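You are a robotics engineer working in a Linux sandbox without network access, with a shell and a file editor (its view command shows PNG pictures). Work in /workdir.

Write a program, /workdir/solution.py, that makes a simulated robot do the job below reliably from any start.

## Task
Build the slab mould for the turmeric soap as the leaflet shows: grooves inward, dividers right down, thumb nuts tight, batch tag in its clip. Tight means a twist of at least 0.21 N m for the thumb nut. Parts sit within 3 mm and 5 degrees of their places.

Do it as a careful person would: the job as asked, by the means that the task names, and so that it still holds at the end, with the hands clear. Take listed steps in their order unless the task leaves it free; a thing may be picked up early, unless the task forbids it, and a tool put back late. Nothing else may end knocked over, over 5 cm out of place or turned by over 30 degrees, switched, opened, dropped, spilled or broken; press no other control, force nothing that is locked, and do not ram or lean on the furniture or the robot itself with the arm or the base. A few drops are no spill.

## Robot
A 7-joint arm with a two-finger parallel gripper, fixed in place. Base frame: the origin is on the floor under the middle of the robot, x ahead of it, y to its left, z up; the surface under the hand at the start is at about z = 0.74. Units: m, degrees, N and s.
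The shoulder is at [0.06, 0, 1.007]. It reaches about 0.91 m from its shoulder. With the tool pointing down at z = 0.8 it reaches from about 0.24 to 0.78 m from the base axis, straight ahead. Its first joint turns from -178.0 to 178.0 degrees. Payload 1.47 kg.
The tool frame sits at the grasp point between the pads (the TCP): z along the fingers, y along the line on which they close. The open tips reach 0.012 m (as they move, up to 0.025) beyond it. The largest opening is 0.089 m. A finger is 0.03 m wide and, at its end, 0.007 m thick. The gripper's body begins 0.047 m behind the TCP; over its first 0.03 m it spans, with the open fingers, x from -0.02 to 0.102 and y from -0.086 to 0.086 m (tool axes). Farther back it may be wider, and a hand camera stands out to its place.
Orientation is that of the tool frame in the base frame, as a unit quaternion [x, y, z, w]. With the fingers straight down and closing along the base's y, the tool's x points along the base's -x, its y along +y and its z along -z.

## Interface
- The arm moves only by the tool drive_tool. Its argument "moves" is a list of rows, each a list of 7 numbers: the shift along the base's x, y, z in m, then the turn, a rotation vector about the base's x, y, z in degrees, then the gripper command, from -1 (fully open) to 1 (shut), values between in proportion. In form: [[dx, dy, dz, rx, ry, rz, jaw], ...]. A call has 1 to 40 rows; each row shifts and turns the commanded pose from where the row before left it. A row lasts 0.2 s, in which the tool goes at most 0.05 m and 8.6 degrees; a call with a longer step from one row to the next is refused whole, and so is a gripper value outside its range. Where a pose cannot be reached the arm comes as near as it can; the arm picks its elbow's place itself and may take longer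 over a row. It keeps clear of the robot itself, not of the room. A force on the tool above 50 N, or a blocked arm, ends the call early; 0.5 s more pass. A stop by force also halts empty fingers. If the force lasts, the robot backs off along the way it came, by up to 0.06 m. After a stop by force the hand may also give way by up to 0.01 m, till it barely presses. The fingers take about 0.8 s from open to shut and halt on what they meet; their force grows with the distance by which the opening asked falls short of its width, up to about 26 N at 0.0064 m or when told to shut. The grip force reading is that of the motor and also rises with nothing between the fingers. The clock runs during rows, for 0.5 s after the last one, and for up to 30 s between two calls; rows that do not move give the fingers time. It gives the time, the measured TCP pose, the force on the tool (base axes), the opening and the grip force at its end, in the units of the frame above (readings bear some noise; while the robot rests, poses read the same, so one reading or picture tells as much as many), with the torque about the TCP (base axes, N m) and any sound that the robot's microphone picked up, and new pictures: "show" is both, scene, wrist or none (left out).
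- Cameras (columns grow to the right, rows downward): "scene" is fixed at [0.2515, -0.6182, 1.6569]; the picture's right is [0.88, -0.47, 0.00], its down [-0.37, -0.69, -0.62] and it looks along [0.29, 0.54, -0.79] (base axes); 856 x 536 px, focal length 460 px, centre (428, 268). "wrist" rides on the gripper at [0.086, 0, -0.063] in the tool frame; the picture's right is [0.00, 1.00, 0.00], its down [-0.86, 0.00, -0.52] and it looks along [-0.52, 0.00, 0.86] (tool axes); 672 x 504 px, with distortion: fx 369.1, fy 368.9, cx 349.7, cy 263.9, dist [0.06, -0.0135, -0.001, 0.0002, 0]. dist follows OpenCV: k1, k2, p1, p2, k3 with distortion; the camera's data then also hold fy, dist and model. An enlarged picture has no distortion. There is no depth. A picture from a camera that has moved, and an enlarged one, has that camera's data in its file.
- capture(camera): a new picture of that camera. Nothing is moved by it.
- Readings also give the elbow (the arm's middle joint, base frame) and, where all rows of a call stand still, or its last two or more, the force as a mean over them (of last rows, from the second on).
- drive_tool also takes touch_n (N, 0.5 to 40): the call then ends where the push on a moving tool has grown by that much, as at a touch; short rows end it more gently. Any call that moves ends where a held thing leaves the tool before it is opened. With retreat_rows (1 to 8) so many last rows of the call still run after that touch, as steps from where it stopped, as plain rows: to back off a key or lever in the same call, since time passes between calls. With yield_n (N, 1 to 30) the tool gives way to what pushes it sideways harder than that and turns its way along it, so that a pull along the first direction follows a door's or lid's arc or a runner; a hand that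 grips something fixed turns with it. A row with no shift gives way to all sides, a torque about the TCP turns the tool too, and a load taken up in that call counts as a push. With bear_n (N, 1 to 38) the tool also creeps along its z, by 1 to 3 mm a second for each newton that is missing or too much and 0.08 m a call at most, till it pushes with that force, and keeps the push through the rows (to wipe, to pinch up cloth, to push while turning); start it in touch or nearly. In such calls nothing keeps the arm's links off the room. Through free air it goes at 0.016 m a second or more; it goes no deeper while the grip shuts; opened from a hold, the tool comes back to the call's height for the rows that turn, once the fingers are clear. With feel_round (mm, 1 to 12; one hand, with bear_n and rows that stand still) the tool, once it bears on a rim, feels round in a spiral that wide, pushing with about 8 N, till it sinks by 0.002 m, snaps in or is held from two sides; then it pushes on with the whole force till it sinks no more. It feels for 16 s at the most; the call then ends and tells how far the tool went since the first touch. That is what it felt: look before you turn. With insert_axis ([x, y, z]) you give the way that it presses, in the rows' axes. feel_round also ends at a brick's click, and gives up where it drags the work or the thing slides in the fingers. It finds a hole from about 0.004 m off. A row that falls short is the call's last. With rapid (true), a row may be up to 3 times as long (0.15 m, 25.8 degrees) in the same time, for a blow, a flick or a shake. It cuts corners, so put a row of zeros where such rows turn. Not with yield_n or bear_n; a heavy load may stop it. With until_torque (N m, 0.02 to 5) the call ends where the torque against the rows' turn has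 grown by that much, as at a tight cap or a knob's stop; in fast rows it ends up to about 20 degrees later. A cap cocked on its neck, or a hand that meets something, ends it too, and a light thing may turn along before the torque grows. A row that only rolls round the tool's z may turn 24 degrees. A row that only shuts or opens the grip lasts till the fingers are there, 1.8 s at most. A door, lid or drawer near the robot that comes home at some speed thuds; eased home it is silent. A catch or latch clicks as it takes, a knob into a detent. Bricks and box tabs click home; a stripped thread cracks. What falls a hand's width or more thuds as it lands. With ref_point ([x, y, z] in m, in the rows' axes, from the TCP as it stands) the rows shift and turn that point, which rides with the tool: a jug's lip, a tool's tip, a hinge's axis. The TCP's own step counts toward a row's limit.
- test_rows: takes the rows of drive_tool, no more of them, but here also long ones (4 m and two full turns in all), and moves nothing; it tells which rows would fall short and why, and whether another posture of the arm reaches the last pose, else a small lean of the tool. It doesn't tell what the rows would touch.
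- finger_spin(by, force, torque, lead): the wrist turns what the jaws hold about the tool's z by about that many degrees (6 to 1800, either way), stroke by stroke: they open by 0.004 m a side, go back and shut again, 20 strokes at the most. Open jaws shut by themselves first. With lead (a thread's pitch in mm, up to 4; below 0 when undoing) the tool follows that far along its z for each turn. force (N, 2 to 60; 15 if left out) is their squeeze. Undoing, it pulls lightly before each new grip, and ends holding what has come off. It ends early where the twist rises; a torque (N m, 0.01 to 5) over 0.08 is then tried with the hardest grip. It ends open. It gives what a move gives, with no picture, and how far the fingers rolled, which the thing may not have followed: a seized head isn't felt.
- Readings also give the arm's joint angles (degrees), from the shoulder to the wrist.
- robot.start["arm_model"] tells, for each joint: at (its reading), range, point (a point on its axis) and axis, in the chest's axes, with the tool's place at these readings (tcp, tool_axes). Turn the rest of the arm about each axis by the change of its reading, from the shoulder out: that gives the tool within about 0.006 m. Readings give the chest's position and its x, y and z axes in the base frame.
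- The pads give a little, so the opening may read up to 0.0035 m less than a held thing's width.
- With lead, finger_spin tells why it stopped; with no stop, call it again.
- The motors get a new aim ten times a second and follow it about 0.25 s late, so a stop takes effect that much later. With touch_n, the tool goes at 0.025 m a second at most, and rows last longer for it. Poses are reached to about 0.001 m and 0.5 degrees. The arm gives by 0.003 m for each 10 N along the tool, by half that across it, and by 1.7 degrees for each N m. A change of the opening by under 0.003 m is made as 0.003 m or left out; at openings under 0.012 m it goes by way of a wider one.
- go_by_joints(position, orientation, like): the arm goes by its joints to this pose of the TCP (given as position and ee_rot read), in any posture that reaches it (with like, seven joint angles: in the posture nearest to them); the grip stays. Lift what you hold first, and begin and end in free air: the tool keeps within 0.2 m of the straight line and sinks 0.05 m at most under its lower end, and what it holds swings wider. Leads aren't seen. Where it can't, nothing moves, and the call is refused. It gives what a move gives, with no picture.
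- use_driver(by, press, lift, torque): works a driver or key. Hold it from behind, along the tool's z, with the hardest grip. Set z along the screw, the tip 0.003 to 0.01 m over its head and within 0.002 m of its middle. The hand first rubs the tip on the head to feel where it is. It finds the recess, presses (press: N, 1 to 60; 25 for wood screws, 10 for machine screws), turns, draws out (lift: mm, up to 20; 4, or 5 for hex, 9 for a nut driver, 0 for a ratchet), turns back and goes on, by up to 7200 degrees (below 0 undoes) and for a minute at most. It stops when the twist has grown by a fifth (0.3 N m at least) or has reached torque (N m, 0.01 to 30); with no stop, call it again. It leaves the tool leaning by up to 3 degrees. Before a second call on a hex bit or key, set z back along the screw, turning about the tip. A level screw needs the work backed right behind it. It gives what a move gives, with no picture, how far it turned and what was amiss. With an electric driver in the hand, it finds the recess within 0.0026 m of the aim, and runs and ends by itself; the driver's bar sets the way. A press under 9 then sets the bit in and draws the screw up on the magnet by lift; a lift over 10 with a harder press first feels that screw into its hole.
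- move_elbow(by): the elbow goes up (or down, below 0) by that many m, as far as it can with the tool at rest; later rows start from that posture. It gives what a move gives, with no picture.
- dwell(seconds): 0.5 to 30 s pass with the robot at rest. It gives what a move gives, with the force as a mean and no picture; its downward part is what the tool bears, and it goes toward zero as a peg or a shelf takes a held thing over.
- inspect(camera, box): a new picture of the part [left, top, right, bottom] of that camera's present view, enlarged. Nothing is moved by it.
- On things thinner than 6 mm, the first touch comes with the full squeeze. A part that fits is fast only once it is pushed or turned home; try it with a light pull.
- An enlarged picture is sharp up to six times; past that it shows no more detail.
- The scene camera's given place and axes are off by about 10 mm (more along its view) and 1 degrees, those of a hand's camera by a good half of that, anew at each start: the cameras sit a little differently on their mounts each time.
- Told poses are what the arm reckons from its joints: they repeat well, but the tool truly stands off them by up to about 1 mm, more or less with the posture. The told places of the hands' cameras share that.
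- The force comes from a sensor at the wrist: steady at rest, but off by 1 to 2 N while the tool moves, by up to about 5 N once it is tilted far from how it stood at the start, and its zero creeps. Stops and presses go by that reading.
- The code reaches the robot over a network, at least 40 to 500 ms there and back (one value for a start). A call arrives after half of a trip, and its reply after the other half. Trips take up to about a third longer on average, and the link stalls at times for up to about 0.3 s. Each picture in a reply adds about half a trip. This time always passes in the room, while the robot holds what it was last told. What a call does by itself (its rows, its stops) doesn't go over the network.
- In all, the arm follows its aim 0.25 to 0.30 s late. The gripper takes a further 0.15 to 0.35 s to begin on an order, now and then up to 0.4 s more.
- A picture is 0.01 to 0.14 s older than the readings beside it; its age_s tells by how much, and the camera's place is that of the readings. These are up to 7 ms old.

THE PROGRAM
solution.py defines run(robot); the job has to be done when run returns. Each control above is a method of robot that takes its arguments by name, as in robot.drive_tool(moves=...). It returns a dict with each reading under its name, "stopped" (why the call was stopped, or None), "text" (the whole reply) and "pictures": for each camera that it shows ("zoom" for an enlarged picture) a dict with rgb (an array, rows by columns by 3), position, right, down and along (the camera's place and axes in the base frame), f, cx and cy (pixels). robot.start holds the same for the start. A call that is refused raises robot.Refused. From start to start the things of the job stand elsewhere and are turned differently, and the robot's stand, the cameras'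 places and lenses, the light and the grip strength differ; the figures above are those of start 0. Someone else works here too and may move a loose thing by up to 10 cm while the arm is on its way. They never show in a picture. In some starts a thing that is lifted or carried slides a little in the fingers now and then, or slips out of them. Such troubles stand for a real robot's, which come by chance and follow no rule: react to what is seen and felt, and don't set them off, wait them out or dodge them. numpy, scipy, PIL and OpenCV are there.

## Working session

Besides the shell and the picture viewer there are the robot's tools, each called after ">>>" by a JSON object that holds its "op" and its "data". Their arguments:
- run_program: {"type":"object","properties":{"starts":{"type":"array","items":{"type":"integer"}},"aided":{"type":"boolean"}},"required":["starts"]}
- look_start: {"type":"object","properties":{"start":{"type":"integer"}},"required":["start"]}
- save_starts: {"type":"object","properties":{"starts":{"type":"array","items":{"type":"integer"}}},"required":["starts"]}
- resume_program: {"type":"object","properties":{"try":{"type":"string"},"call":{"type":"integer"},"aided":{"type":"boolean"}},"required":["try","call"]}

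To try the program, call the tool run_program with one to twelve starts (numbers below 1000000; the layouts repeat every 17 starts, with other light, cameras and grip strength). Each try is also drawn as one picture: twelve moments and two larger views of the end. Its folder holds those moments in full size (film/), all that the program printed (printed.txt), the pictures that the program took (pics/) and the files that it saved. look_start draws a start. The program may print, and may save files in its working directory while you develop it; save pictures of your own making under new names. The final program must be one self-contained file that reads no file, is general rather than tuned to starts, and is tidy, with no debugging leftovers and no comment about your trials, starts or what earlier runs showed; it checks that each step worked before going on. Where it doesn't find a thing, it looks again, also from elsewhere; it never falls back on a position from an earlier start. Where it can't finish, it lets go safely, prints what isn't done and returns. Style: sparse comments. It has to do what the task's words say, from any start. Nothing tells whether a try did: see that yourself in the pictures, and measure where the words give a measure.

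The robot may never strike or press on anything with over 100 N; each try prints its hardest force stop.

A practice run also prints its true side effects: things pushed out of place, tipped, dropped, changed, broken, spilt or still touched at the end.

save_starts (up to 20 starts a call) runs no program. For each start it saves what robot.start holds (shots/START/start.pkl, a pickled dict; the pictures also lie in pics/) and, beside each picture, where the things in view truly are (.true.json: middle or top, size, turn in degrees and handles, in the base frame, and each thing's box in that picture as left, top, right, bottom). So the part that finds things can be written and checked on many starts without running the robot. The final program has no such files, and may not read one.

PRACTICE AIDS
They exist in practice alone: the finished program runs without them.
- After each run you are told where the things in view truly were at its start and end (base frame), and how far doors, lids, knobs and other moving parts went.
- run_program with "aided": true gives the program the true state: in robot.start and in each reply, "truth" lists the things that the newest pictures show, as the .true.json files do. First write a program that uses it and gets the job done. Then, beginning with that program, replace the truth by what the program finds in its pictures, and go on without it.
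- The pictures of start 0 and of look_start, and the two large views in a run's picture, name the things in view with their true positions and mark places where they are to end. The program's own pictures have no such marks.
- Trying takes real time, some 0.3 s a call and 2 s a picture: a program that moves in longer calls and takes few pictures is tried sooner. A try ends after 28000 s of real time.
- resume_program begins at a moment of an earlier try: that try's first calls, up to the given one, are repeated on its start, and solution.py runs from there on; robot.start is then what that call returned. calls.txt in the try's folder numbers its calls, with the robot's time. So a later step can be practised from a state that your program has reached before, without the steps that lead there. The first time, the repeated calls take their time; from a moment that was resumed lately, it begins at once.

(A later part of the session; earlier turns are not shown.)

```bash
cd /workdir && sed -n 1,330p src/h_build.py
```

```text
    def study(self, p, height=0.22):
        """Three close pictures of a spot."""
        spot = apply(inv(self.site), p)
        return [self.peer(spot + [x, y, height], spot - 0.02 * EY, yaw, self.site) for x, y, yaw in CLOSE]

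    def examine(self, kind, T):
        """Measures a loose part that is at about T from close by, and lists it."""
        part = measure(kind, [T], self.study(T[:3, 3]), self.parts)
        log('   examined %.2f' % part.support, mm(inv(T) @ part.T), part.T[2, :3] * 100)  # dev
        if part.support < CREDIBLE:
            self.lost_at = T[:3, 3]
            raise Surprise(f"the {kind} is not where it was thought to be")
        part.examined = True
        self.loose.append(part)

    def locate(self, part):
        """Checks from above that a part is still where it was, and corrects its place."""
        view, before = self.look(), part.T
        group = [Part("frame", pose(part.p, rot(EZ, heading(part.T[:3, 0])))), part]
        if part.shape.half[0] > 0.05:
            search(group, [view], self.parts, {1: 0.006, 5: 0.03})
            search(group, [view], self.parts, {0: 0.006})
        else:
            search(group, [view], self.parts, {0: 0.006, 1: 0.006})
        support, count = refine(group, [view], self.parts, [3, 3, 0.3, 0.05, 0.05, 2])
        log('   locate %.2f %d' % (support, count), mm(inv(before) @ part.T))  # dev
        if support < 0.65 * part.support:
            raise Surprise(f"the {part.kind} has moved")

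    def fit_held(self, view, shifts, play=0.7):
        """The best fit of the held part after one of the shifts (slide in m, swing in degrees); play is its doubt along itself, in mm."""
        tool, part = self.arm.T, self.held
        along = unit(np.cross(tool[:3, 1], EZ))
        pads = pose(apply(tool, 0.01 * EZ), np.array([along, tool[:3, 1], np.cross(along, tool[:3, 1])]).T)
        yaw = 10 if part.kind == "thumb nut" else 0.2
        fits = []
        for shift in shifts:
            trial = Part(part.kind, part.T)
            group = [Part("frame", pads), trial]
            if shift:
                nudge(group, [0, 0, -shift[0], 0, shift[1] * DEG, 0])
                search(group, [view], self.parts, {2: 0.005, 4: 3 * DEG})
            if shift or play > 1:
                search(group, [view], self.parts, {0: 2 * play * MM})
            trial.support, _ = refine(group, [view], self.parts, [play, 0.3, 3 if shift else 0.4, 0.1, 1.5 if shift else 0.3, yaw])
            fits.append((trial.support - (0.06 + 1.5 * abs(shift[0]) + 0.002 * abs(shift[1]) if shift else 0), trial))
        score, trial = max(fits, key=lambda fit: fit[0])
        log('   in hand', np.array([fit[0] for fit in fits[:5]]) * 100, '%.2f' % trial.support, mm(inv(pads) @ trial.T @ inv(part.T) @ pads))  # dev
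        return trial

    def measure_hold(self, view, play=0.7):
        """Finds how the held part now sits in the fingers, in which it may have slid or swung."""
        part = self.held
        trial = self.fit_held(view, [None] + [(slide, 0) for slide in SLIDES], play)
        if trial.support < max(part.support - 0.12, 0.68):
            trial = self.fit_held(view, [None, *product(SLIDES, (0, 5, -5, 10, -10, 16, -16, 23, -23))], 3.5)
        part.T, self.grip.G = trial.T, inv(trial.T) @ self.arm.T

    # ------------------------------------------------------------ planning

    def is_clear(self, T, opening, part):
        """Whether the hand at T keeps clear of the table or board, the room and all parts but this one."""
        boxes, floor = hand_boxes(opening), np.clip(lowest(part.T, part.shape.boxes), TABLE, TRAY)
        near = [other for other in self.parts if other is not part and norm(other.p - T[:3, 3]) < 0.4]
        return lowest(T, boxes) > floor - 0.003 and all(
            gap(T, boxes, other.T, other.shape.hull) > 0.0015 for other in near + self.room)

    def can_work(self, part, T, path, opening, lift):
        """Whether the hand can follow the path of a grip on the part at T, coming along its fingers, and rise by lift."""
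        arm, poses = self.arm, [T @ G for G in path]
        start = poses[0]
        return (start[2, 2] < -0.3 and all(arm.reaches(P) for P in (*poses, shifted(poses[-1], lift * EZ)))
                and gap(start, hand_boxes(opening), T, part.shape.boxes) > 0.001
                and self.is_clear(start, opening, part) and self.is_clear(start @ pose(-0.035 * EZ), opening, part)
                and (abs(start[2, 1]) < 0.1 or arm.posture(start)[1] < 0.002))

    def choose(self, part, grips, goals, lift):
        """The easiest grip with which the part can be taken and brought to one of the goals, and that goal's number."""
        arm, able, options = self.arm, {}, []
        for grip in grips:
            start = part.T @ grip.path[0]
            failures = sum(max(0, 1 - apart(start, T) / 0.06) for T in self.failed)
            if arm.reaches(start) and failures < 1.2:
                options += [(grip.cost + 3 * failures + cost + max(abs(arm.swivel(start)), abs(arm.swivel(T @ grip.G))), k, grip)
                            for k, (cost, T) in enumerate(goals)]
        for _, k, grip in sorted(options, key=lambda option: option[0]):
            if grip not in able:
                able[grip] = self.can_work(part, part.T, grip.path, grip.opening, min(lift, 0.03))
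            if able[grip] and self.can_work(part, goals[k][1], [grip.G], grip.width + 0.008, lift):
                return grip, k
        return None

    def plan(self, part):
        """A grip and a place for a part that can be put in as it stands or lies."""
        kind, leaning = part.kind, abs(part.T[2, 1]) > 0.3 and part.kind not in ("clamp bar", "thumb nut")
        if kind == "thumb nut" and part.T[2, 2] < 0.99:
            return None
        places = self.placings(kind)
        goals = [(cost, self.base.T @ place) for cost, place in places]
        for _ in range(1 + (leaning and "wall" in kind)):
            grips = (lever_grips(part) if leaning else []) + (self.standing_grips(part) if abs(part.T[2, 1]) < 0.85 else [])
            choice = self.choose(part, grips, goals, ENTRY[kind] + 0.03)
            if choice:
                return choice[0], places[choice[1]][1]
            if leaning and "wall" in kind:
                part.T = part.T @ END_OVER_END
        return None

    def standing_grips(self, part):
        racked = any(other.kind == "rack" and apart(other.T, part.T) < 0.005 for other in self.room)
        return top_grips(part) + (leaning_grips(part) if "wall" in part.kind and not racked else [])

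    # ------------------------------------------------------------ taking and setting down

    def pick(self, part, grip, lift=0.03):
        arm = self.arm
        arm.jaw = jaw_for(grip.opening)
        self.travel(part.T @ grip.path[0] @ pose(-0.02 * EZ))
        self.locate(part)
        path = [part.T @ G for G in grip.path]
        near = arm.within_reach(path[0] @ pose(-0.04 * EZ))
        arm.move(self.raised(near))
        short = self.creep(near, step=0.02) or self.creep(path[0], step=0.01)
        earlier_failures, self.failed = self.failed, self.failed + [path[0], path[0] @ HALF_TURN]
        if short > 0.008:
            self.withdraw()
            raise Surprise("the fingers met something")
        if not short and lowest(path[0], hand_boxes(grip.width)) < lowest(part.T, part.shape.hull) + 0.001 and len(path) == 1:
            short = self.creep(shifted(path[0], -0.003 * EZ), touch=3, step=0.002)
        if short:
            arm.move(shifted(arm.T, (tip_reach(grip.width) - tip_reach(grip.opening) + 0.0004) * EZ))
        arm.grip(0)
        for T in path[1:]:
            arm.move(T, step=0.002, rest=3)
        log('   gripped %.1f short %.1f' % (arm.opening * 1e3, short * 1e3))  # dev
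        if abs(arm.opening - grip.width + 0.001) > min(0.004, 0.6 * grip.width):
            arm.grip(grip.opening)
            self.withdraw()
            raise Surprise(f"the fingers missed the {part.kind}")
        astray = untwist(inv(arm.T) @ path[-1])
        grip.G = grip.G @ inv(twist(astray * [1, 0, 1, 0, 1, 0]))
        self.loose.remove(part)
        self.held, self.grip, self.taken_at = part, grip, part.T
        upright = apart(grip.path[-1], grip.G) < 0.008
        trial = self.fit_held(self.look(), [None] if upright else [None, (0, 0), (0.006, 0), (-0.006, 0)], 2 if upright else 4)
        part.support, grip.G = trial.support, inv(trial.T) @ arm.T
        if lift and self.creep(shifted(arm.aim, lift * EZ), touch=12, step=0.01):
            self.release()
            raise Surprise(f"the {part.kind} is caught")
        self.failed = earlier_failures

    def set_down(self, goal, fall=np.eye(4)):
        """Lowers the held part onto whatever is under the goal, lets go, and measures it where it has fallen."""
        kind, arm = self.held.kind, self.arm
        self.travel(shifted(goal @ self.grip.G, 0.03 * EZ))
        self.creep(arm.within_reach(shifted(goal @ self.grip.G, 0.025 * EZ)), step=0.02)
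        self.creep(shifted(goal @ self.grip.G, -0.012 * EZ), touch=4, step=0.003)
        sunk = min(0, (arm.T @ inv(self.grip.G))[2, 3] - goal[2, 3])
        self.release()
        self.examine(kind, shifted(goal, sunk * EZ) @ fall)

    # ------------------------------------------------------------ parts that cannot be put in as they are

    def clearances(self, part, T):
        return np.array([gap(T, part.shape.hull, other.T, other.shape.hull) for other in self.parts + self.room if other is not part])

    def is_vacant(self, part, T):
        return self.clearances(part, T)[1:].min() > 0.003

    def shelf_goals(self, part):
        """The best places to lay a plate flat so that a finger gets under its top edge."""
        goals, levers = [], sorted(lever_grips(part), key=lambda grip: grip.cost)
        for shelf in shelves(part, self.mould):
            T = self.base.T @ shelf
            if self.is_vacant(part, shifted(T, 0.012 * EZ)) and gap(T, part.shape.hull, self.base.T, self.base.shape.hull[1:]) > 0.008:
                grip = next((grip for grip in levers if self.can_work(part, T, grip.path, grip.opening + 0.002, 0.03)), None)
                if grip:
                    goals.append((grip.cost + 3 * norm(shelf[:2, 3]), T))
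        log('   shelves', len(goals))  # dev
        return sorted(goals, key=lambda goal: goal[0])[:24]

    def nut_goals(self, part):
        """Poses in the middle of the emptied racks, at which a nut is turned toward upright by a quarter turn at most."""
        spots = [rack.p * [1, 1, 0] + (TRAY + 0.0085) * EZ for rack in self.room if rack.kind == "rack" and rack.shape.hull[1, 0, 0] > 0]
        spots = [p for p in spots if all(norm(p - other.p) > 0.06 for other in self.loose if other is not part)]
        tilt = rotvec_to_upright(part.T)
        turn = Rotation.from_rotvec(tilt * min(1, 90 * DEG / max(norm(tilt), 1e-6))).as_matrix() @ part.T[:3, :3]
        return [(2 * abs(norm(p[:2]) - 0.5), pose(p + 0.0055 * EZ * (norm(tilt) > 100 * DEG), rot(EZ, yaw * DEG) @ turn))
                for p in spots for yaw in range(0, 360, 45)]

    def transfers(self, part):
        """Ways to a better posture or place, the best first: each is grips, goals, and how the part falls when let go."""
        kind, flatness, still = part.kind, abs(part.T[2, 1]), np.eye(4)
        if kind == "thumb nut":
            return [(nut_grips(part), self.nut_goals(part), still)]
        if kind == "clamp bar":
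            side = np.sign(part.T[2, 1])
            turn = pose(R=rot(EX, -side * np.pi / 2))
            plate = Part(kind, part.T @ turn, Shape((208, 12, 34)))
            tip = turn @ tipped(plate, -45 * side, side) @ inv(turn)
            goals = [(0, self.base.T @ pose(0.056 * EZ, rot(EZ, k * np.pi / 2)) @ tip) for k in range(4)]
            return [([grip.turned(turn) for grip in edge_grips(plate)], goals, inv(tip))]
        flat = self.shelf_goals(part) if flatness > 0.7 or "wall" not in kind else []
        if "wall" in kind:
            middle = self.base.T @ pose(part.shape.half[2] * EZ)
            goals = [(0, middle), (0, middle @ HALF_TURN)] * bool(self.is_vacant(part, middle))
            ways = [(self.standing_grips(part) * bool(flatness < 0.85) + edge_grips(part), goals, still)]
        else:
            turn = upright_frame(part)
            up = np.sign((part.T @ turn)[2, 1])
            tip = turn @ tipped(part, 45 * up, -up) @ turn
            ways = [(edge_grips(part), [(cost, T @ tip) for cost, T in flat], inv(tip))]
        if flatness > 0.7:
            ways.insert(int(flatness < 0.9), (flat_grips(part), flat, still))
        return ways

    def first_transfer(self, part, ways):
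        for grips, goals, fall in ways:
            choice = self.choose(part, grips, goals, 0.03)
            if choice:
                return choice[0], goals[choice[1]][1], fall
        return None

    def finger_on(self, part, step):
        """A pose at which the shut fingertips rest on a part, and from which they can make this step."""
        top = (part.shape.half / np.maximum(np.abs(part.T[2, :3]), 1e-6)).min()
        lead = part.T[:3, 0] * (part.T[:3, 0] @ unit(step)) * part.shape.half[0]
        for ahead, pitch, yaw in product((0, 0.4, 0.8), (0, 15, 30, 45, 55), (0, 45, -45, 90, -90)):
            R = hand(heading(part.p - self.arm.shoulder) + yaw * DEG, pitch * DEG)
            T = pose(part.p + top * EZ + ahead * lead + R @ [0.015 * np.sign(pitch), 0, -tip_reach(0)], R)
            if all(self.arm.reaches(P) and self.is_clear(P, 0.005, part) for P in (T, shifted(T, step / 2), shifted(T, step))):
                return T
        return None

    def drags(self, part):
        """The free ways to slide a part, the shortest first: each is a step and the pose of the fingers."""
        least = np.minimum(self.clearances(part, part.T) - 0.002, 0.003)
        bounds = np.minimum(apply(inv(self.site), part.p)[:2] - 0.008, BENCH_CORNER)
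        for length, turn in product((0.03, 0.06, 0.1, 0.14, 0.17), (0, 180, 90, -90, 45, -45, 135, -135)):
            step = rot(EZ, heading(part.T[:3, 0]) + turn * DEG) @ EX * length
            free = all((self.clearances(part, shifted(part.T, share * step)) > least).all() for share in (0.25, 0.5, 0.75, 1))
            T = self.finger_on(part, step) if free and (apply(inv(self.site), part.p + step)[:2] > bounds).all() else None
            if T is not None:
                yield step, T

    def drag(self, part, ways, last_resort):
        """Slides a part, with the fingertips pressed on it, to where it can be taken; as a last resort, to where it has most room."""
        arm, start, options = self.arm, part.T, []
        for step, T in self.drags(part):
            part.T = shifted(start, step - 0.01 * unit(step))
            helps, part.T = bool(self.plan(part) or self.first_transfer(part, ways)), start
            if helps or last_resort:
                options.append((helps + self.clearances(part, shifted(start, step)).min() + 0.05 * norm(step), step, T))
            if helps:
                break
        if not options:
            return False
        _, step, T = max(options, key=lambda option: option[0])
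        log('   drag', step * 1e3, T[:3, 2] * 100)  # dev
        arm.jaw = jaw_for(0.005)
        self.travel(T)
        self.locate(part)
        self.creep(arm.within_reach(shifted(T, 0.02 * EZ)), step=0.02)
        if self.creep(shifted(T, -0.012 * EZ), touch=3, step=0.003):
            arm.move(shifted(arm.T, -0.0035 * EZ), rest=2)
            self.creep(shifted(arm.aim, step), touch=10)
        self.withdraw()
        self.loose.remove(part)
        self.examine(part.kind, shifted(start, step))
        return True

    def rearrange(self, part, last_resort):
        """Brings a part into a better posture or place; tells whether it could."""
        ways = self.transfers(part)
        transfer = self.first_transfer(part, ways)
        if transfer is None:
            return self.drag(part, ways, last_resort)
        log('   transfer cost %.2f' % transfer[0].cost, mm(transfer[0].G), 'open %.0f' % (transfer[0].opening * 1e3), len(transfer[0].path))  # dev
        self.pick(part, transfer[0])
        self.set_down(*transfer[1:])
        return True

    # ------------------------------------------------------------ putting in

    def guides(self, kind, place):
        """The parts of the mould whose grooves or slots take a part at this place."""
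        kinds = ("long wall", "short wall", "long divider") if "wall" in kind or "divider" in kind else ()
        return [part for part in self.mould if part.kind in kinds and abs(part.place[:3, 0] @ place[:3, 0]) < 0.5]

    def target(self, kind, place):
        """Where a part belongs, given where the grooves and slots that take it truly stand."""
        goal, ends, slots = self.base.T @ place, [], []
        for guide in self.guides(kind, place):
            along = (guide.place[:3, 3] - place[:3, 3]) @ place[:3, 0]
            point = apply(inv(goal) @ guide.T @ inv(guide.place) @ place, along * EX)
            (ends if "wall" in guide.kind else slots).append(point * [1, 1, 0])
        if len(ends) < 2:
            return goal
        first, last = sorted(ends, key=lambda point: point[0])
        middle = (first + last) / 2
        if slots:
            middle = middle + np.clip((np.mean(slots, axis=0) - middle) * [1, 0.5, 0], -0.001, 0.001)
        return goal @ pose(middle, rot(EZ, heading(last - first)))

    def hover(self, place, play):
        """Brings the held part over its place and measures both; returns the pose at which it belongs."""
        arm, kind = self.arm, self.held.kind
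        self.travel(shifted(self.base.T @ place @ self.grip.G, (ENTRY[kind] + 0.018) * EZ))
        for _ in range(3):
            before = self.grip.G
            self.creep(shifted(self.base.T @ place @ before, (ENTRY[kind] + 0.018) * EZ), step=0.02)
            arm.rest()
            self.check_hold()
            view = self.look()
            self.measure_hold(view, play)
            if self.track_mould([view]) or self.track_mould([view], 0.012):
                for guide in self.guides(kind, place):
                    refine([guide], [view], self.parts + [self.held], [0.3, 0.3, 0, 0, 0, 0.15])
            if apart(before, self.grip.G) < 0.006:
                break
            arm.shift(0.02 * EZ)
        return self.target(kind, place)

    def lower(self, goal, heights, touch=8):
        """Brings the held part down by stages, averaging out the arm's lag; tells whether it came freely to the last stage."""
        arm = self.arm
        for stage, height in enumerate(heights, 1):
            arm.aim = arm.between(arm.aim, arm.T, 1 / stage)
            stop = arm.move(shifted(goal @ self.grip.G, height * EZ), step=0.003, turn=DEG, rest=4, touch_n=touch)
```

```bash
cd /workdir && sed -n 331,600p src/h_build.py; cat src/i_run.py
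```

```text
            log('   lower', mm(inv(shifted(goal, height * EZ)) @ arm.T @ inv(self.grip.G)))  # dev
            self.check_hold()
            if stop:
                break
        return stage == len(heights)

    def enter(self, goal):
        """Feels the held part into the first millimetres of its guides."""
        arm, entry, free = self.arm, ENTRY[self.held.kind], self.arm.load
        if not self.lower(goal, entry + np.array([0.011, 0.005, -0.006])):
            return False
        for radius in (0.0012, 0.002, 0.0028, None):
            force, torque = arm.load - free
            log('   load %.1f %.2f' % (force, torque))  # dev
            if force < 2.5 and abs(torque) < 0.1 and self.height_left(goal, look=True) < entry - 0.003:
                return True
            if radius is None:
                return False
            turn = np.arange(1, 13) * np.pi / 6
            eight = np.c_[np.sin(turn), np.sin(2 * turn), -turn / turn[-1] * 0.0012 / radius] * radius
            arm.drive([shifted(arm.aim, goal[:3, :3] @ step) for step in eight])
            arm.shift(-0.002 * EZ * (force < 6), step=0.001, rest=4)
            self.check_hold()

    def height_left(self, goal, look=False):
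        """How far the held part is above its seat; after a look, its higher end."""
        if look:
            self.measure_hold(self.look())
        ends = self.held.shape.half * [[-1, 0, 0], [1, 0, 0]] * look
        left = (apply(self.arm.T @ inv(self.grip.G), ends) - apply(goal, ends))[:, 2].max()
        log('   left %.1f' % (left * 1e3))  # dev
        return left

    def interlock(self, goal):
        """Pecks round with the held cross divider until its slots and those of the long dividers take each other."""
        arm = self.arm
        self.creep(shifted(goal @ self.grip.G, (SLOT_THROAT + 0.006) * EZ), touch=6)
        free = arm.load
        for peck in range(14):
            spot = goal @ pose(rot(EZ, 2.4 * peck) @ EX * np.sqrt(peck) * [0.00055, 0.00035, 0]) @ self.grip.G
            arm.move(pose([*spot[:2, 3], arm.aim[2, 3]], spot[:3, :3]), rest=1)
            stop = self.creep(shifted(spot, (SLOT_THROAT - 0.003) * EZ), touch=4, step=0.001)
            force, torque = arm.load - free
            log('   peck %.1f %.2f' % (force, torque), mm(inv(goal) @ arm.T @ inv(self.grip.G))[:3])  # dev
            if not stop and force < 2 and abs(torque) < 0.06:
                return True
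            arm.shift((arm.T[2, 3] + 0.0012 - arm.aim[2, 3]) * EZ, rest=1)
            if peck % 4 == 2:
                arm.move(*[shifted(arm.aim, goal[:3, 0] * s) for s in (0.0028, -0.0028, 0)], step=0.001)
                self.measure_hold(self.look())
        return False

    def sink(self, goal):
        """Pushes the held part down to its seat, levelling and shaking it where it sticks."""
        arm = self.arm
        # A firm push would make the tag spring aslant as it is let go.
        push, step = (3, 0.001) if self.held.kind == "batch tag" else (8, 0.005)
        for attempt in range(4):
            T = arm.T @ inv(self.grip.G)
            tilt = rotvec(goal[:3, :3] @ T[:3, :3].T) @ goal[:3, 1]
            if abs(tilt) > 0.7 * DEG:
                arm.move(about(T[:3, 3], rot(goal[:3, 1], tilt)) @ arm.aim, turn=DEG)
            self.creep(shifted(arm.aim, ((goal @ self.grip.G)[2, 3] - 0.012 - arm.aim[2, 3]) * EZ), push, step)
            if self.height_left(goal) < 0.0015 or self.height_left(goal, look=True) < 0.002:
                return True
            shakes = np.array([(0, 1), (0, -1), (0, 0), (1, 0), (-1, 0), (0, 0)]) * 0.0006 * (attempt + 2)
            arm.drive([shifted(arm.aim, goal[:3, :2] @ shake) for shake in np.repeat(shakes, 2, axis=0)])
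        return self.height_left(goal) < min(0.02, ENTRY[self.held.kind] / 2)

    def onto_stud(self, goal):
        """Lowers the held nut until it rests on the start of the thread."""
        arm = self.arm
        if not self.lower(goal, (0.022, 0.015, 0.0), touch=6):
            return False
        if self.height_left(goal) > THREAD:
            arm.drive([arm.aim] * 3, bear_n=8, feel_round=3)
            log('   felt', arm.reply['text'][arm.reply['text'].rfind(']]') + 2:])  # dev
            arm.aim = arm.T
            self.check_hold()
        return any(0.002 < self.height_left(goal, look) < THREAD for look in (False, True))

    def spin(self, by, torque):
        """Turns the nut between the fingers; tells whether its twist rose to the torque asked for."""
        arm = self.arm
        arm.reply = self.robot.finger_spin(by=by, lead=1.0, torque=torque)
        arm.aim, arm.jaw = arm.T, jaw_for(0.038)
        log('   spin', arm.reply['text'][arm.reply['text'].rfind(']]') + 2:].replace('\n', '; '), 'z %.1f' % (arm.T[2, 3] * 1e3))  # dev
        return "rose to the torque" in (arm.reply["stopped"] or "")

    def tighten(self, goal):
        """Runs the held nut down its stud until it is twice found tight; asks for less where the fingers slip round it."""
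        arm, tight = self.arm, 0
        arm.shift((arm.T[2, 3] - arm.aim[2, 3] - 0.001) * EZ)
        self.held = None
        seat = goal[2, 3] + 0.0085 - 0.012 + tip_reach(0.028)
        for torque in TORQUES:
            tight += self.spin(90 if tight else 1800, torque)
            if tight == 2 or "nothing" in (arm.reply["stopped"] or ""):
                break
            self.creep(pose([*goal[:2, 3], seat], hand(heading(arm.aim[:3, 0]))), step=0.002)
        arm.grip(0.042)
        arm.shift(0.06 * EZ, step=0.015)
        arm.unwind()
        if tight < 2:
            self.lost_at = goal[:3, 3]
            raise Surprise("the nut did not come tight")

    def put_in(self, place):
        """Puts the held part into its place and returns its pose there; puts it back if it will not go in."""
        part, arm = self.held, self.arm
        for attempt in range(5):
            goal = self.hover(place, 0.7 + min(attempt, 2))
            if part.kind == "thumb nut" and self.onto_stud(goal):
                self.tighten(goal)
                return goal
            if part.kind != "thumb nut" and self.enter(goal) and (part.kind != "cross divider" or self.interlock(goal)) and self.sink(goal):
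                self.release()
                return goal
            log('   BACK OUT')  # dev
            rise = (goal @ self.grip.G)[2, 3] + ENTRY[part.kind] + 0.03 - arm.aim[2, 3]
            if self.creep(shifted(arm.aim, max(rise, 0.02) * EZ), touch=20):
                self.release()
                raise Surprise(f"the {part.kind} is stuck")
        self.set_down(self.taken_at)
        raise Surprise(f"the {part.kind} does not go in")

    # ------------------------------------------------------------ checking

    def register(self, view, part):
        """Takes the arm's small errors out of a view, by all of the mould but this part."""
        known, before = [other for other in self.mould if other is not part], self.base.T
        search(known, [view], self.parts, {0: 0.003, 1: 0.003})
        support, count = refine(known, [view], self.parts, [1.5, 1.5, 1, 0.2, 0.2, 0.3])
        log('   register %.2f %d' % (support, count), mm(inv(before) @ self.base.T))  # dev
        back = before @ inv(self.base.T)
        view.told = back @ view.told
        for other in known:
            other.T = back @ other.T

    def misfit(self, part, views):
        """The part as the views show it, or None if they show it in its place."""
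        others = [other for other in self.parts if other is not part]
        trial, nut = Part(part.kind, part.T), part.kind == "thumb nut"
        if nut:
            search([trial], views, others, {5: np.pi / 8})
        trial.support, count = refine([trial], views, others, [1, 1, 2, 0.5, 0.5, 10 if nut else 0.5])
        log('   check %.2f %d' % (trial.support, count), mm(inv(self.base.T @ part.place) @ trial.T))  # dev
        if trial.support < 0.75:
            starts = [shifted(part.T, z * EZ) for z in (0, 0.008, 0.018, 0.03)] + [part.T @ tipped(part, a, 0) for a in (6, -6)]
            trial = best_fit(part.kind, [trial.T] + starts, views, others, 0.6)
            log('   recheck %.2f' % trial.support, mm(inv(self.base.T @ part.place) @ trial.T))  # dev
        if trial.support > 0.55 and self.offset(trial, part.place) < FIT:
            part.T = shifted(trial.T, (part.p[2] - trial.p[2]) * EZ) if nut else part.T
            return None
        return trial

    def offset(self, part, place):
        """How far the ends of a part's top are beside or above where they belong."""
        marks = part.shape.half * [[-1, 0, 1], [1, 0, 1]] * [part.kind != "thumb nut", 1, 1]
        return norm(np.maximum(apply(part.T, marks) - apply(self.base.T @ place, marks), [-1, -1, 0]), axis=1).max()

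    def confirm(self, part):
        """Checks from above and aslant that a part is in its place, and measures where all others now stand."""
        self.mould.append(part)
        top, views = apply(part.place, part.shape.half[2] * EZ), [self.overview()]
        for side in (1, -1) if part.kind == "batch tag" else (1 if top[0] >= 0 else -1,):
            views.append(self.peer(top + [-0.08 * side, 0.08, 0.2], top + [0.025 * side, -0.025, 0], 45 * side))
        for other in self.mould[2:-1]:
            refine([other], views[:1], self.parts, [1, 1, 0, 0, 0, 10 if "nut" in other.kind else 0.4])
        for view in views:
            self.register(view, part)
        astray = self.misfit(part, views)
        if astray is None:
            refine([part], views, self.parts, [1, 1, 0, 0, 0, 10 if "nut" in part.kind else 0.4])
            return
        log('   NOT IN PLACE')  # dev
        self.mould.remove(part)
        if astray.support < 0.62:
            self.lost_at = part.p
            raise Surprise(f"the {part.kind} is not in its place")
        self.loose.append(astray)

    # ------------------------------------------------------------ the whole job

    def adopt(self, part):
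        """Takes a loose part that has come to sit in a free place as put in; a nut there is tightened. Tells whether it sat so."""
        nut = part.kind == "thumb nut"
        place = min((place for _, place in self.placings(part.kind)), key=lambda place: apart(self.base.T @ place, part.T))
        goal = self.base.T @ place
        if nut and norm((part.p - goal[:3, 3])[:2]) < 0.004 and part.T[2, 2] > 0.97 and part.p[2] > goal[2, 3] - 0.004:
            choice = self.choose(part, top_grips(part), [(0, goal)], 0.02)
            if not choice:
                return False
            self.pick(part, choice[0], lift=0)
            self.lower(goal, (0.0,), touch=6)
            self.tighten(goal)
        elif self.offset(part, place) < FIT and apart(goal, part.T) < 0.01:
            self.loose.remove(part)
        else:
            return False
        log('# adopted', part.kind)  # dev
        part.T, part.place = self.target(part.kind, place), place
        self.confirm(part)
        return True

    def is_in_the_way(self, part):
        """Whether a loose part lies on the mould, or on another loose part."""
        space = self.base.shape.hull[:1] * [1, 1, 0] + [[0, 0, 0], [0, 0, 0.1]]
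        return gap(self.base.T, space, part.T, part.shape.hull) < 0 or any(
            other.p[2] < part.p[2] and gap(part.T, part.shape.hull, other.T, other.shape.hull) < 0.001 for other in self.loose)

    def add(self, kind):
        """Puts in one part of this kind, or gets one ready for it."""
        for part in [part for part in self.loose if part.kind == kind and not part.examined]:
            if part.support < SURE or part.T[2, 2] < 0.98:
                self.loose.remove(part)
                self.examine(kind, part.T)
        parts = [part for part in self.loose if part.kind == kind]
        if not parts:
            raise Surprise(f"no {kind} is in sight")
        if any(self.adopt(part) for part in parts):
            return
        for group in ([part for part in parts if self.is_in_the_way(part)], parts):
            plans = [(part, *plan) for part in group for plan in [self.plan(part)] if plan]
            if plans:
                part, grip, place = max(plans, key=lambda plan: abs(plan[1].G[0, 2]) - norm(plan[0].p - self.base.p) / 10)
                log('#', kind, apply(inv(self.site), part.p) * 1e3, part.T[2, :3] * 100, 'cost %.2f' % grip.cost, 'G', mm(grip.G)[:3], 'z', grip.G[:3, 2] * 100, '%.0fs' % self.arm.reply['time_s'])  # dev
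                self.pick(part, grip)
                part.T, part.place = self.put_in(place), place
                return self.confirm(part)
            if group: log('# rearrange', kind, [(apply(inv(self.site), part.p) * 1e3, part.T[2, :3] * 100) for part in group])  # dev
            if any(self.rearrange(part, group is parts) for part in group):
                return
        raise Surprise(f"there is no way to take the {kind}")

    def build(self):
        self.survey("long wall", self.begin())
        for kind in PLACES:
            setbacks = 0
            for _ in range(len(PLACES[kind]) + 20):
                if not self.free_places(kind):
                    break
                try:
                    self.add(kind)
                except Surprise as surprise:
                    log('SURPRISE', surprise)  # dev
                    setbacks += 1
                    if setbacks > 8:
                        raise Trouble(str(surprise)) from None
                    self.survey(kind)
            if self.free_places(kind):
                raise Trouble(f"a {kind} does not stay in its place")

    def stand_clear(self):
        """Sets down anything still held, and lifts the hand clear."""
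        arm = self.arm
        if self.held:
            arm.move(pose([*arm.aim[:2, 3], TABLE], arm.aim[:3, :3]), step=0.005, touch_n=4)
            self.release()
        arm.move(self.raised(shifted(arm.aim, 0.03 * EZ)))


def run(robot):
    job, reason = Job(robot), None
    try:
        job.build()
    except Exception as error:
        reason = error
    try:
        job.stand_clear()
    except (Surprise, robot.Refused) as error:
        print(f"The hand did not get clear: {error}")
    missing = [f"{len(job.free_places(kind))} x {kind}" for kind in PLACES if job.free_places(kind)]
    if reason or missing:
        print(f"Not done ({reason}). Still to be put in or checked: {', '.join(missing) or 'the ' + job.mould[-1].kind}.")
    else:
        print("The mould is built, its nuts are tight and the tag is in its clip.")
```

```bash
cd /workdir && cat dev/seg.sh; grep -n "^#\|BACK\|SURPRISE" runs/033_start173/log.txt | head -60
```

```text
#!/bin/bash
# seg.sh RUN n [m]: compact log of the n-th..m-th '#' sections
awk -v a=$2 -v b=${3:-$2} '/^#/{n++} n>=a&&n<=b' /workdir/runs/$1/log.txt | grep -v -E "stop: stopped in row|register|guess|fallen|lower \[|^   mould" | sed -E 's/^ +//; s/ +/ /g; s/\[ /[/g; s/in hand \[[^]]*\]/hand/; s/\[([0-9]+) [a-z_]+ [0-9]+s\]/<\1>/; s/-0\. /0 /g; s/0\. /0 /g; s/-?0\. ?\]/0]/g' | awk '{printf "%s%s",(/^#|^Trace|^File|Error|SURP|BACK/?"\n":" |"),$0}' | sed -E "s,( \|<[0-9]+>)+( \|<[0-9]+>),\2,g"; echo
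27:# long wall [-470.7  -53.4   13.2] [ -0.   -0.7 100. ] cost 2.63 G [36.6 -0.  17.9] z [-58.8   0.  -80.9] 91s
52:# long wall [-393.1   -6.2   13.2] [  0.1  -0.4 100. ] cost 0.52 G [ 1.4 -0.  16. ] z [-17.4   0.  -98.5] 179s
76:# short wall [371.3  39.4  11.1] [  0.   -0.1 100. ] cost 0.00 G [ 0.   0.  13.8] z [   0.   -0. -100.] 225s
100:# short wall [417.3  38.2  10.9] [  0.1  -0.6 100. ] cost 0.00 G [-0.  -0.  13.8] z [   0.    0. -100.] 268s
124:# long divider [-312.2  -18.9   13.2] [ -0.4   0.1 100. ] cost 0.00 G [ 0.   0.  13.8] z [   0.   -0. -100.] 323s
150:# long divider [-349.6  -13.1   13.4] [ -0.3  -0.2 100. ] cost 0.00 G [ 0.   0.  13.8] z [   0.   -0. -100.] 372s
175:# cross divider [204.4  44.1  11.5] [  0.   -0.3 100. ] cost 0.00 G [ 0.   0.  13.8] z [   0.   -0. -100.] 419s
191:   BACK OUT
205:   BACK OUT
251:   BACK OUT
301:   BACK OUT
312:   BACK OUT
319:SURPRISE the cross divider does not go in
332:# cross divider [204.2  39.3  11.5] [ -0.1  -0.4 100. ] cost 0.00 G [ 0.   0.  13.8] z [   0.   -0. -100.] 747s
378:# cross divider [245.3  42.8  11.6] [ -0.  -0. 100.] cost 0.00 G [ 0.   0.  13.8] z [   0.   -0. -100.] 837s
398:   BACK OUT
440:# cross divider [286.1  41.7  11.2] [ -0.2   0.5 100. ] cost 0.00 G [ 0.   0.  13.8] z [   0.   -0. -100.] 934s
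487:# cross divider [327.3  40.6  10.9] [  0.   -0.4 100. ] cost 0.00 G [ 0.   0.  13.8] z [   0.   -0. -100.] 1007s
512:# clamp bar [-220.9  -32.9   -6.7] [ -0.1   0.5 100. ] cost 1.00 G [ 0.   0.  20.1] z [   0.   -0. -100.] 1055s
537:# clamp bar [-268.5  -25.5   -6.6] [ -0.    0.8 100. ] cost 0.00 G [ 0.   0.  20.1] z [   0.   -0. -100.] 1097s
565:SURPRISE the thumb nut is not where it was thought to be
578:# thumb nut [200.4 -91.   -5.8] [  0.   0. 100.] cost 0.00 G [ 0.   0.  19.9] z [   0.   -0. -100.] 1204s
606:# thumb nut [ 223.5 -162.7   -5.7] [  0.   0. 100.] cost 0.00 G [-0.   0.  19.9] z [   0.   -0. -100.] 1448s
634:# thumb nut [304.4 -93.8  -5.7] [  0.   0. 100.] cost 0.00 G [ 0.   0.  19.9] z [  -0.   -0. -100.] 1672s
660:# thumb nut [ 355.  -140.4   -6.5] [  0.   0. 100.] cost 0.00 G [-0.   0.  19.9] z [   0.   -0. -100.] 1923s
688:# batch tag [ 412.7 -126.8   27.2] [  0.   -1.1 100. ] cost 0.00 G [ 0.   0.  37.8] z [   0.   -0. -100.] 2155s
```

```bash
cd /workdir && sed -n 175,378p runs/033_start173/log.txt | cut -c1-150
```

```text
# cross divider [204.4  44.1  11.5] [  0.   -0.3 100. ] cost 0.00 G [ 0.   0.  13.8] z [   0.   -0. -100.] 419s
   [54 locate 424s]
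   locate 0.93 98 [ 0.1  0.3  0.1  0.   0.  -0.1]
   gripped 4.0 short 0.0
   [55 pick 432s]
   in hand [74.2] 0.74 [ 4.1 -0.   0.2  0.   0.1 -0. ]
   [56 hover 440s]
   in hand [85.1 76.6 76.  74.1 53.6] 0.85 [-0.   0.  -0.  -0.  -0.  -0.1]
   mould 0.87 1175 [ 0.  -0.1  0.4  0.   0.   0.1]
   lower [ 0.1  0.1  0.6 -0.2 -0.1  0.2]
   lower [ 0.6  0.1 -0.1 -0.2 -0.1  0.2]
   lower [ 1.5  0.2  3.3  0.6 -0.9 -0. ]
   load 4.3 0.36
   load 4.4 0.36
   load 4.4 0.28
   load 4.3 0.33
   BACK OUT
   [57 hover 470s]
   in hand [71.9 78.4 64.8 61.5 58.1] 0.84 [-0.1  0.1  6.8  0.   2.7  0.1]
   mould 0.82 1171 [-0.1  0.2 -0.2 -0.   0.  -0. ]
   [58 hover 474s]
   in hand [84.5 81.2 74.3 62.1 51.7] 0.84 [ 0.4  0.3 -0.   0.   0.   0.1]
   mould 0.88 1038 [ 0.1 -0.3  0.1 -0.   0.  -0. ]
   lower [ 0.1  0.4 -0.3 -0.   0.1 -0.2]
   lower [ 0.2  0.4  0.3 -0.2 -0.2 -0.2]
   lower [ 0.9  0.1  2.2 -0.2 -0.8 -0.2]
   load 3.8 0.27
   load 4.5 0.26
   load 4.5 0.28
   load 4.6 0.01
   BACK OUT
   [59 hover 503s]
   in hand [59.6 69.9 48.1 44.6 51.5] 0.76 [-2.1  0.2  2.7  0.   2.8  0.2]
   mould 0.85 1027 [-0.3 -0.   0.   0.   0.   0. ]
   lower [ 0.3 -0.6  0.5  0.1  0.   0.1]
   lower [-0.6 -0.   0.1  0.1  0.   0.1]
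   lower [-0.6 -0.  -0.8  0.1  0.  -0.3]
   load 0.2 -0.00
   [60 height_left 510s]
   in hand [72.4 66.2 58.2 48.5 42.4] 0.72 [-0.  -0.2  0.1  0.   0.  -0.2]
   left 43.4
      stop: stopped in row 3: the force on the tool changed by as much as was asked; the commanded pos
      stop: stopped in row 6: the force on the tool changed by as much as was asked; the commanded pos
   peck 0.6 0.04 [-1.4  0.5 37.3]
      stop: stopped in row 3: the force on the tool changed by as much as was asked; the commanded pos
   peck 0.6 0.02 [-1.  -0.  38.4]
      stop: stopped in row 6: the force on the tool changed by as much as was asked; the commanded pos
   peck -0.2 0.01 [-1.  -0.6 37.5]
   [61 interlock 525s]
   in hand [68.1 71.3 54.1 49.1 45.1] 0.77 [-0.2 -0.   0.9  0.  -1.1 -0.1]
      stop: stopped in row 4: the force on the tool changed by as much as was asked; the commanded pos
   peck 0.6 0.03 [ 0.2  0.6 39. ]
      stop: stopped in row 4: the force on the tool changed by as much as was asked; the commanded pos
   peck 0.8 -0.03 [-1.   0.3 38. ]
      stop: stopped in row 4: the force on the tool changed by as much as was asked; the commanded pos
   peck 0.4 0.01 [-0.3 -0.3 38.3]
      stop: stopped in row 6: the force on the tool changed by as much as was asked; the commanded pos
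   peck 0.7 -0.08 [-0.5  0.5 37.9]
   [62 interlock 542s]
   in hand [69.2 65.8 52.6 49.1 48.1] 0.69 [ 0.  -0.1  0.1  0.   0.   0. ]
      stop: stopped in row 5: the force on the tool changed by as much as was asked; the commanded pos
   peck 0.7 -0.02 [-0.6 -0.4 38.1]
      stop: stopped in row 5: the force on the tool changed by as much as was asked; the commanded pos
   peck 0.5 0.07 [ 0.4  0.6 38.9]
      stop: stopped in row 5: the force on the tool changed by as much as was asked; the commanded pos
   peck 0.9 -0.04 [-0.9  1.  38.2]
      stop: stopped in row 4: the force on the tool changed by as much as was asked; the commanded pos
   peck 0.2 -0.04 [ 0.1 -0.4 38.7]
   [63 interlock 560s]
   in hand [74.7 65.  55.  50.1 45.9] 0.75 [-0.1 -0.   0.1 -0.   0.  -0.1]
      stop: stopped in row 3: the force on the tool changed by as much as was asked; the commanded pos
   peck 0.0 0.02 [ 0.4  1.1 38.9]
      stop: stopped in row 5: the force on the tool changed by as much as was asked; the commanded pos
   peck 1.0 -0.02 [-0.9 -0.5 38.1]
      stop: stopped in row 4: the force on the tool changed by as much as was asked; the commanded pos
   peck 0.5 0.07 [ 0.4  0.5 39.2]
   BACK OUT
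   [64 hover 578s]
   in hand [72.9 69.2 62.7 64.4 53.6] 0.73 [-0.5  0.   0.1 -0.   0.  -0.1]
   mould 0.86 967 [ 0.   0.1  0.1 -0.   0.  -0. ]
   lower [-0.1  0.4 -0.6  0.  -0.3 -0.1]
   lower [-0.2  0.5  0.1  0.  -0.3 -0.1]
   lower [-0.2  0.1 -0.3 -0.1  0.5 -0.1]
   load 0.1 0.01
   [65 height_left 584s]
   in hand [69.6 69.8 56.7 51.9 38.3] 0.76 [-0.1  0.   5.  -0.   0.2  0. ]
   left 49.3
   load 0.0 0.03
   [66 height_left 589s]
   in hand [75.8 69.6 59.7 53.6 51. ] 0.76 [ 0.  -0.   0.1 -0.   0.   0. ]
   left 46.1
      stop: stopped in row 3: the force on the tool changed by as much as was asked; the commanded pos
      stop: stopped in row 4: the force on the tool changed by as much as was asked; the commanded pos
   peck 0.0 0.05 [-0.   0.4 43.5]
      stop: stopped in row 5: the force on the tool changed by as much as was asked; the commanded pos
   peck -0.1 0.03 [-0.   0.5 43.4]
      stop: stopped in row 3: the force on the tool changed by as much as was asked; the commanded pos
   peck -0.6 0.04 [ 0.5  0.  43.4]
   [67 interlock 604s]
   in hand [77.6 68.2 63.  56.8 50.2] 0.78 [ 0.  -0.1  0.1  0.   0.1  0. ]
      stop: stopped in row 5: the force on the tool changed by as much as was asked; the commanded pos
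   peck -0.7 0.07 [ 0.6  0.6 43.8]
      stop: stopped in row 6: the force on the tool changed by as much as was asked; the commanded pos
   peck 0.3 -0.02 [-0.1 -0.4 43.4]
      stop: stopped in row 5: the force on the tool changed by as much as was asked; the commanded pos
   peck 0.9 0.12 [ 1.   0.3 44.3]
      stop: stopped in row 6: the force on the tool changed by as much as was asked; the commanded pos
   peck -0.2 0.01 [ 0.2  0.9 43.5]
   [68 interlock 622s]
   in hand [78.4 54.7 64.8 55.5 51.8] 0.78 [-0.1 -0.1 -0.   0.  -0.   0. ]
      stop: stopped in row 5: the force on the tool changed by as much as was asked; the commanded pos
   peck 0.0 -0.02 [ 0.2 -1.  43.3]
      stop: stopped in row 5: the force on the tool changed by as much as was asked; the commanded pos
   peck -0.1 0.04 [ 1.   0.2 43.9]
      stop: stopped in row 5: the force on the tool changed by as much as was asked; the commanded pos
   peck 0.1 0.03 [-0.   0.5 43.7]
      stop: stopped in row 4: the force on the tool changed by as much as was asked; the commanded pos
   peck -0.5 0.01 [ 1.1 -0.6 43.7]
   [69 interlock 639s]
   in hand [64.6 65.1 54.5 44.9 49.2] 0.71 [-0.1  0.1  2.7  0.   0.6  0. ]
      stop: stopped in row 3: the force on the tool changed by as much as was asked; the commanded pos
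   peck -0.5 0.05 [ 0.7  1.1 47.1]
      stop: stopped in row 7: the force on the tool changed by as much as was asked; the commanded pos
   peck -0.4 0.07 [ 0.  -0.8 46. ]
      stop: stopped in row 3: the force on the tool changed by as much as was asked; the commanded pos
   peck 1.2 0.15 [ 0.2 -0.3 46.3]
   BACK OUT
   [70 hover 657s]
   in hand [69.5 64.  51.7 43.2 40. ] 0.69 [-1.3  0.1  0.   0.   0.   0.1]
   mould 0.87 912 [ 0.1  0.3 -0.2 -0.   0.  -0.1]
   lower [ 0.6  0.1 -0.3  0.1  0.2 -0.1]
   lower [-0.4 -0.3  0.1  0.1  0.2 -0.1]
   lower [ 0.9  0.1  2.1 -0.   0.   0.5]
   load 3.7 -0.09
   load 8.0 -0.21
   load 11.4 -0.38
   load 14.4 -0.21
   BACK OUT
      stop: stopped in row 6: the force on the tool changed by as much as was asked; the commanded pos
      stop: stopped in row 3: the force on the tool changed by as much as was asked; the commanded pos
   [71 study 697s]
   [72 study 703s]
   [73 study 706s]
   examined 0.94 [-4.7  0.1  0.1  0.2  0.2  0.4] [ -0.3   0.1 100. ]
SURPRISE the cross divider does not go in
   [74 overview 710s]
   mould 0.88 1645 [ 0.1 -0.1 -0.2 -0.  -0.   0.1]
   [75 survey 713s]
   [76 survey 718s]
   [77 survey 722s]
   [78 survey 725s]
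   [79 survey 728s]
   [80 survey 734s]
   [81 survey 740s]
   [82 survey 743s]
   [83 survey 747s]
survey cd93 cd92 cd92 cd92 bt91 cb88 cb87 tn87 tn86 tn85 tn83 10 seat [2.2 6.6 6.5 0.5 0.3 0.3] cpu 96s mem 205MB
# cross divider [204.2  39.3  11.5] [ -0.1  -0.4 100. ] cost 0.00 G [ 0.   0.  13.8] z [   0.   -0. -100.] 747s
   [84 locate 754s]
   locate 0.93 98 [0.1 0.4 0.1 0.  0.  0. ]
   gripped 4.0 short 0.0
   [85 pick 762s]
   in hand [79.3] 0.79 [-4.  -0.1  0.2  0.   0.1 -0.1]
   [86 hover 771s]
   in hand [92.6 79.6 79.6 56.4 44.3] 0.93 [-0.  -0.2 -0.1 -0.  -0.  -0.1]
   mould 0.82 1145 [-0.3  0.   0.2  0.  -0.  -0. ]
   lower [-0.   0.5 -0.2 -0.   0.1 -0.1]
   lower [-0.   0.  -0.1 -0.   0.1 -0.1]
   lower [ 1.3 -0.1  2.6 -0.   0.1 -0.1]
   load 2.6 -0.18
   load 1.0 0.04
   [87 height_left 782s]
   in hand [91.4 86.  84.4 83.2 50.1] 0.91 [-0.   0.  -0.  -0.  -0.  -0.1]
   left 41.5
      stop: stopped in row 8: the force on the tool changed by as much as was asked; the commanded pos
   peck -1.1 0.04 [ 1.7  0.4 24.7]
      stop: stopped in row 5: the force on the tool changed by as much as was asked; the commanded pos
   peck -0.8 0.05 [ 1.8  0.3 24.9]
      stop: stopped in row 6: the force on the tool changed by as much as was asked; the commanded pos
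   peck -0.6 0.03 [ 1.8 -0.  24.4]
   [88 interlock 798s]
   in hand [92.6 82.5 83.  65.5 49.2] 0.93 [-0.  -0.1 -0.   0.  -0.  -0.1]
      stop: stopped in row 6: the force on the tool changed by as much as was asked; the commanded pos
   peck -0.6 0.07 [ 1.9  0.1 24.3]
      stop: stopped in row 6: the force on the tool changed by as much as was asked; the commanded pos
   peck -1.8 0.12 [ 1.8  0.2 24.8]
      stop: stopped in row 5: the force on the tool changed by as much as was asked; the commanded pos
   peck -0.5 0.02 [ 2.   0.1 24.4]
      stop: stopped in row 7: the force on the tool changed by as much as was asked; the commanded pos
   peck -1.2 0.02 [ 1.5  0.5 24.7]
   [89 interlock 816s]
   in hand [89.6 84.8 84.7 53.9 46.9] 0.90 [-0. -0. -0.  0. -0.  0.]
      stop: stopped in row 6: the force on the tool changed by as much as was asked; the commanded pos
   peck -1.4 0.04 [ 1.7 -0.1 24.7]
   peck -1.4 0.04 [ 1.8  0.3 19. ]
      stop: stopped in row 7: the force on the tool changed by as much as was asked; the commanded pos
   left -0.0
   [90 overview 833s]
   mould 0.86 1694 [ 0.3 -0.2 -0.2 -0.   0.   0.1]
   [91 confirm 837s]
   register 0.91 1605 [-0. -0. -0. -0.  0. -0.]
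   register 0.87 1256 [ 0.2 -0.2  0.4 -0.1 -0.1 -0. ]
   check 0.94 183 [ 0.9  0.2 -0.2  0.1  0.   0.3]
# cross divider [245.3  42.8  11.6] [ -0.  -0. 100.] cost 0.00 G [ 0.   0.  13.8] z [   0.   -0. -100.] 837s
```

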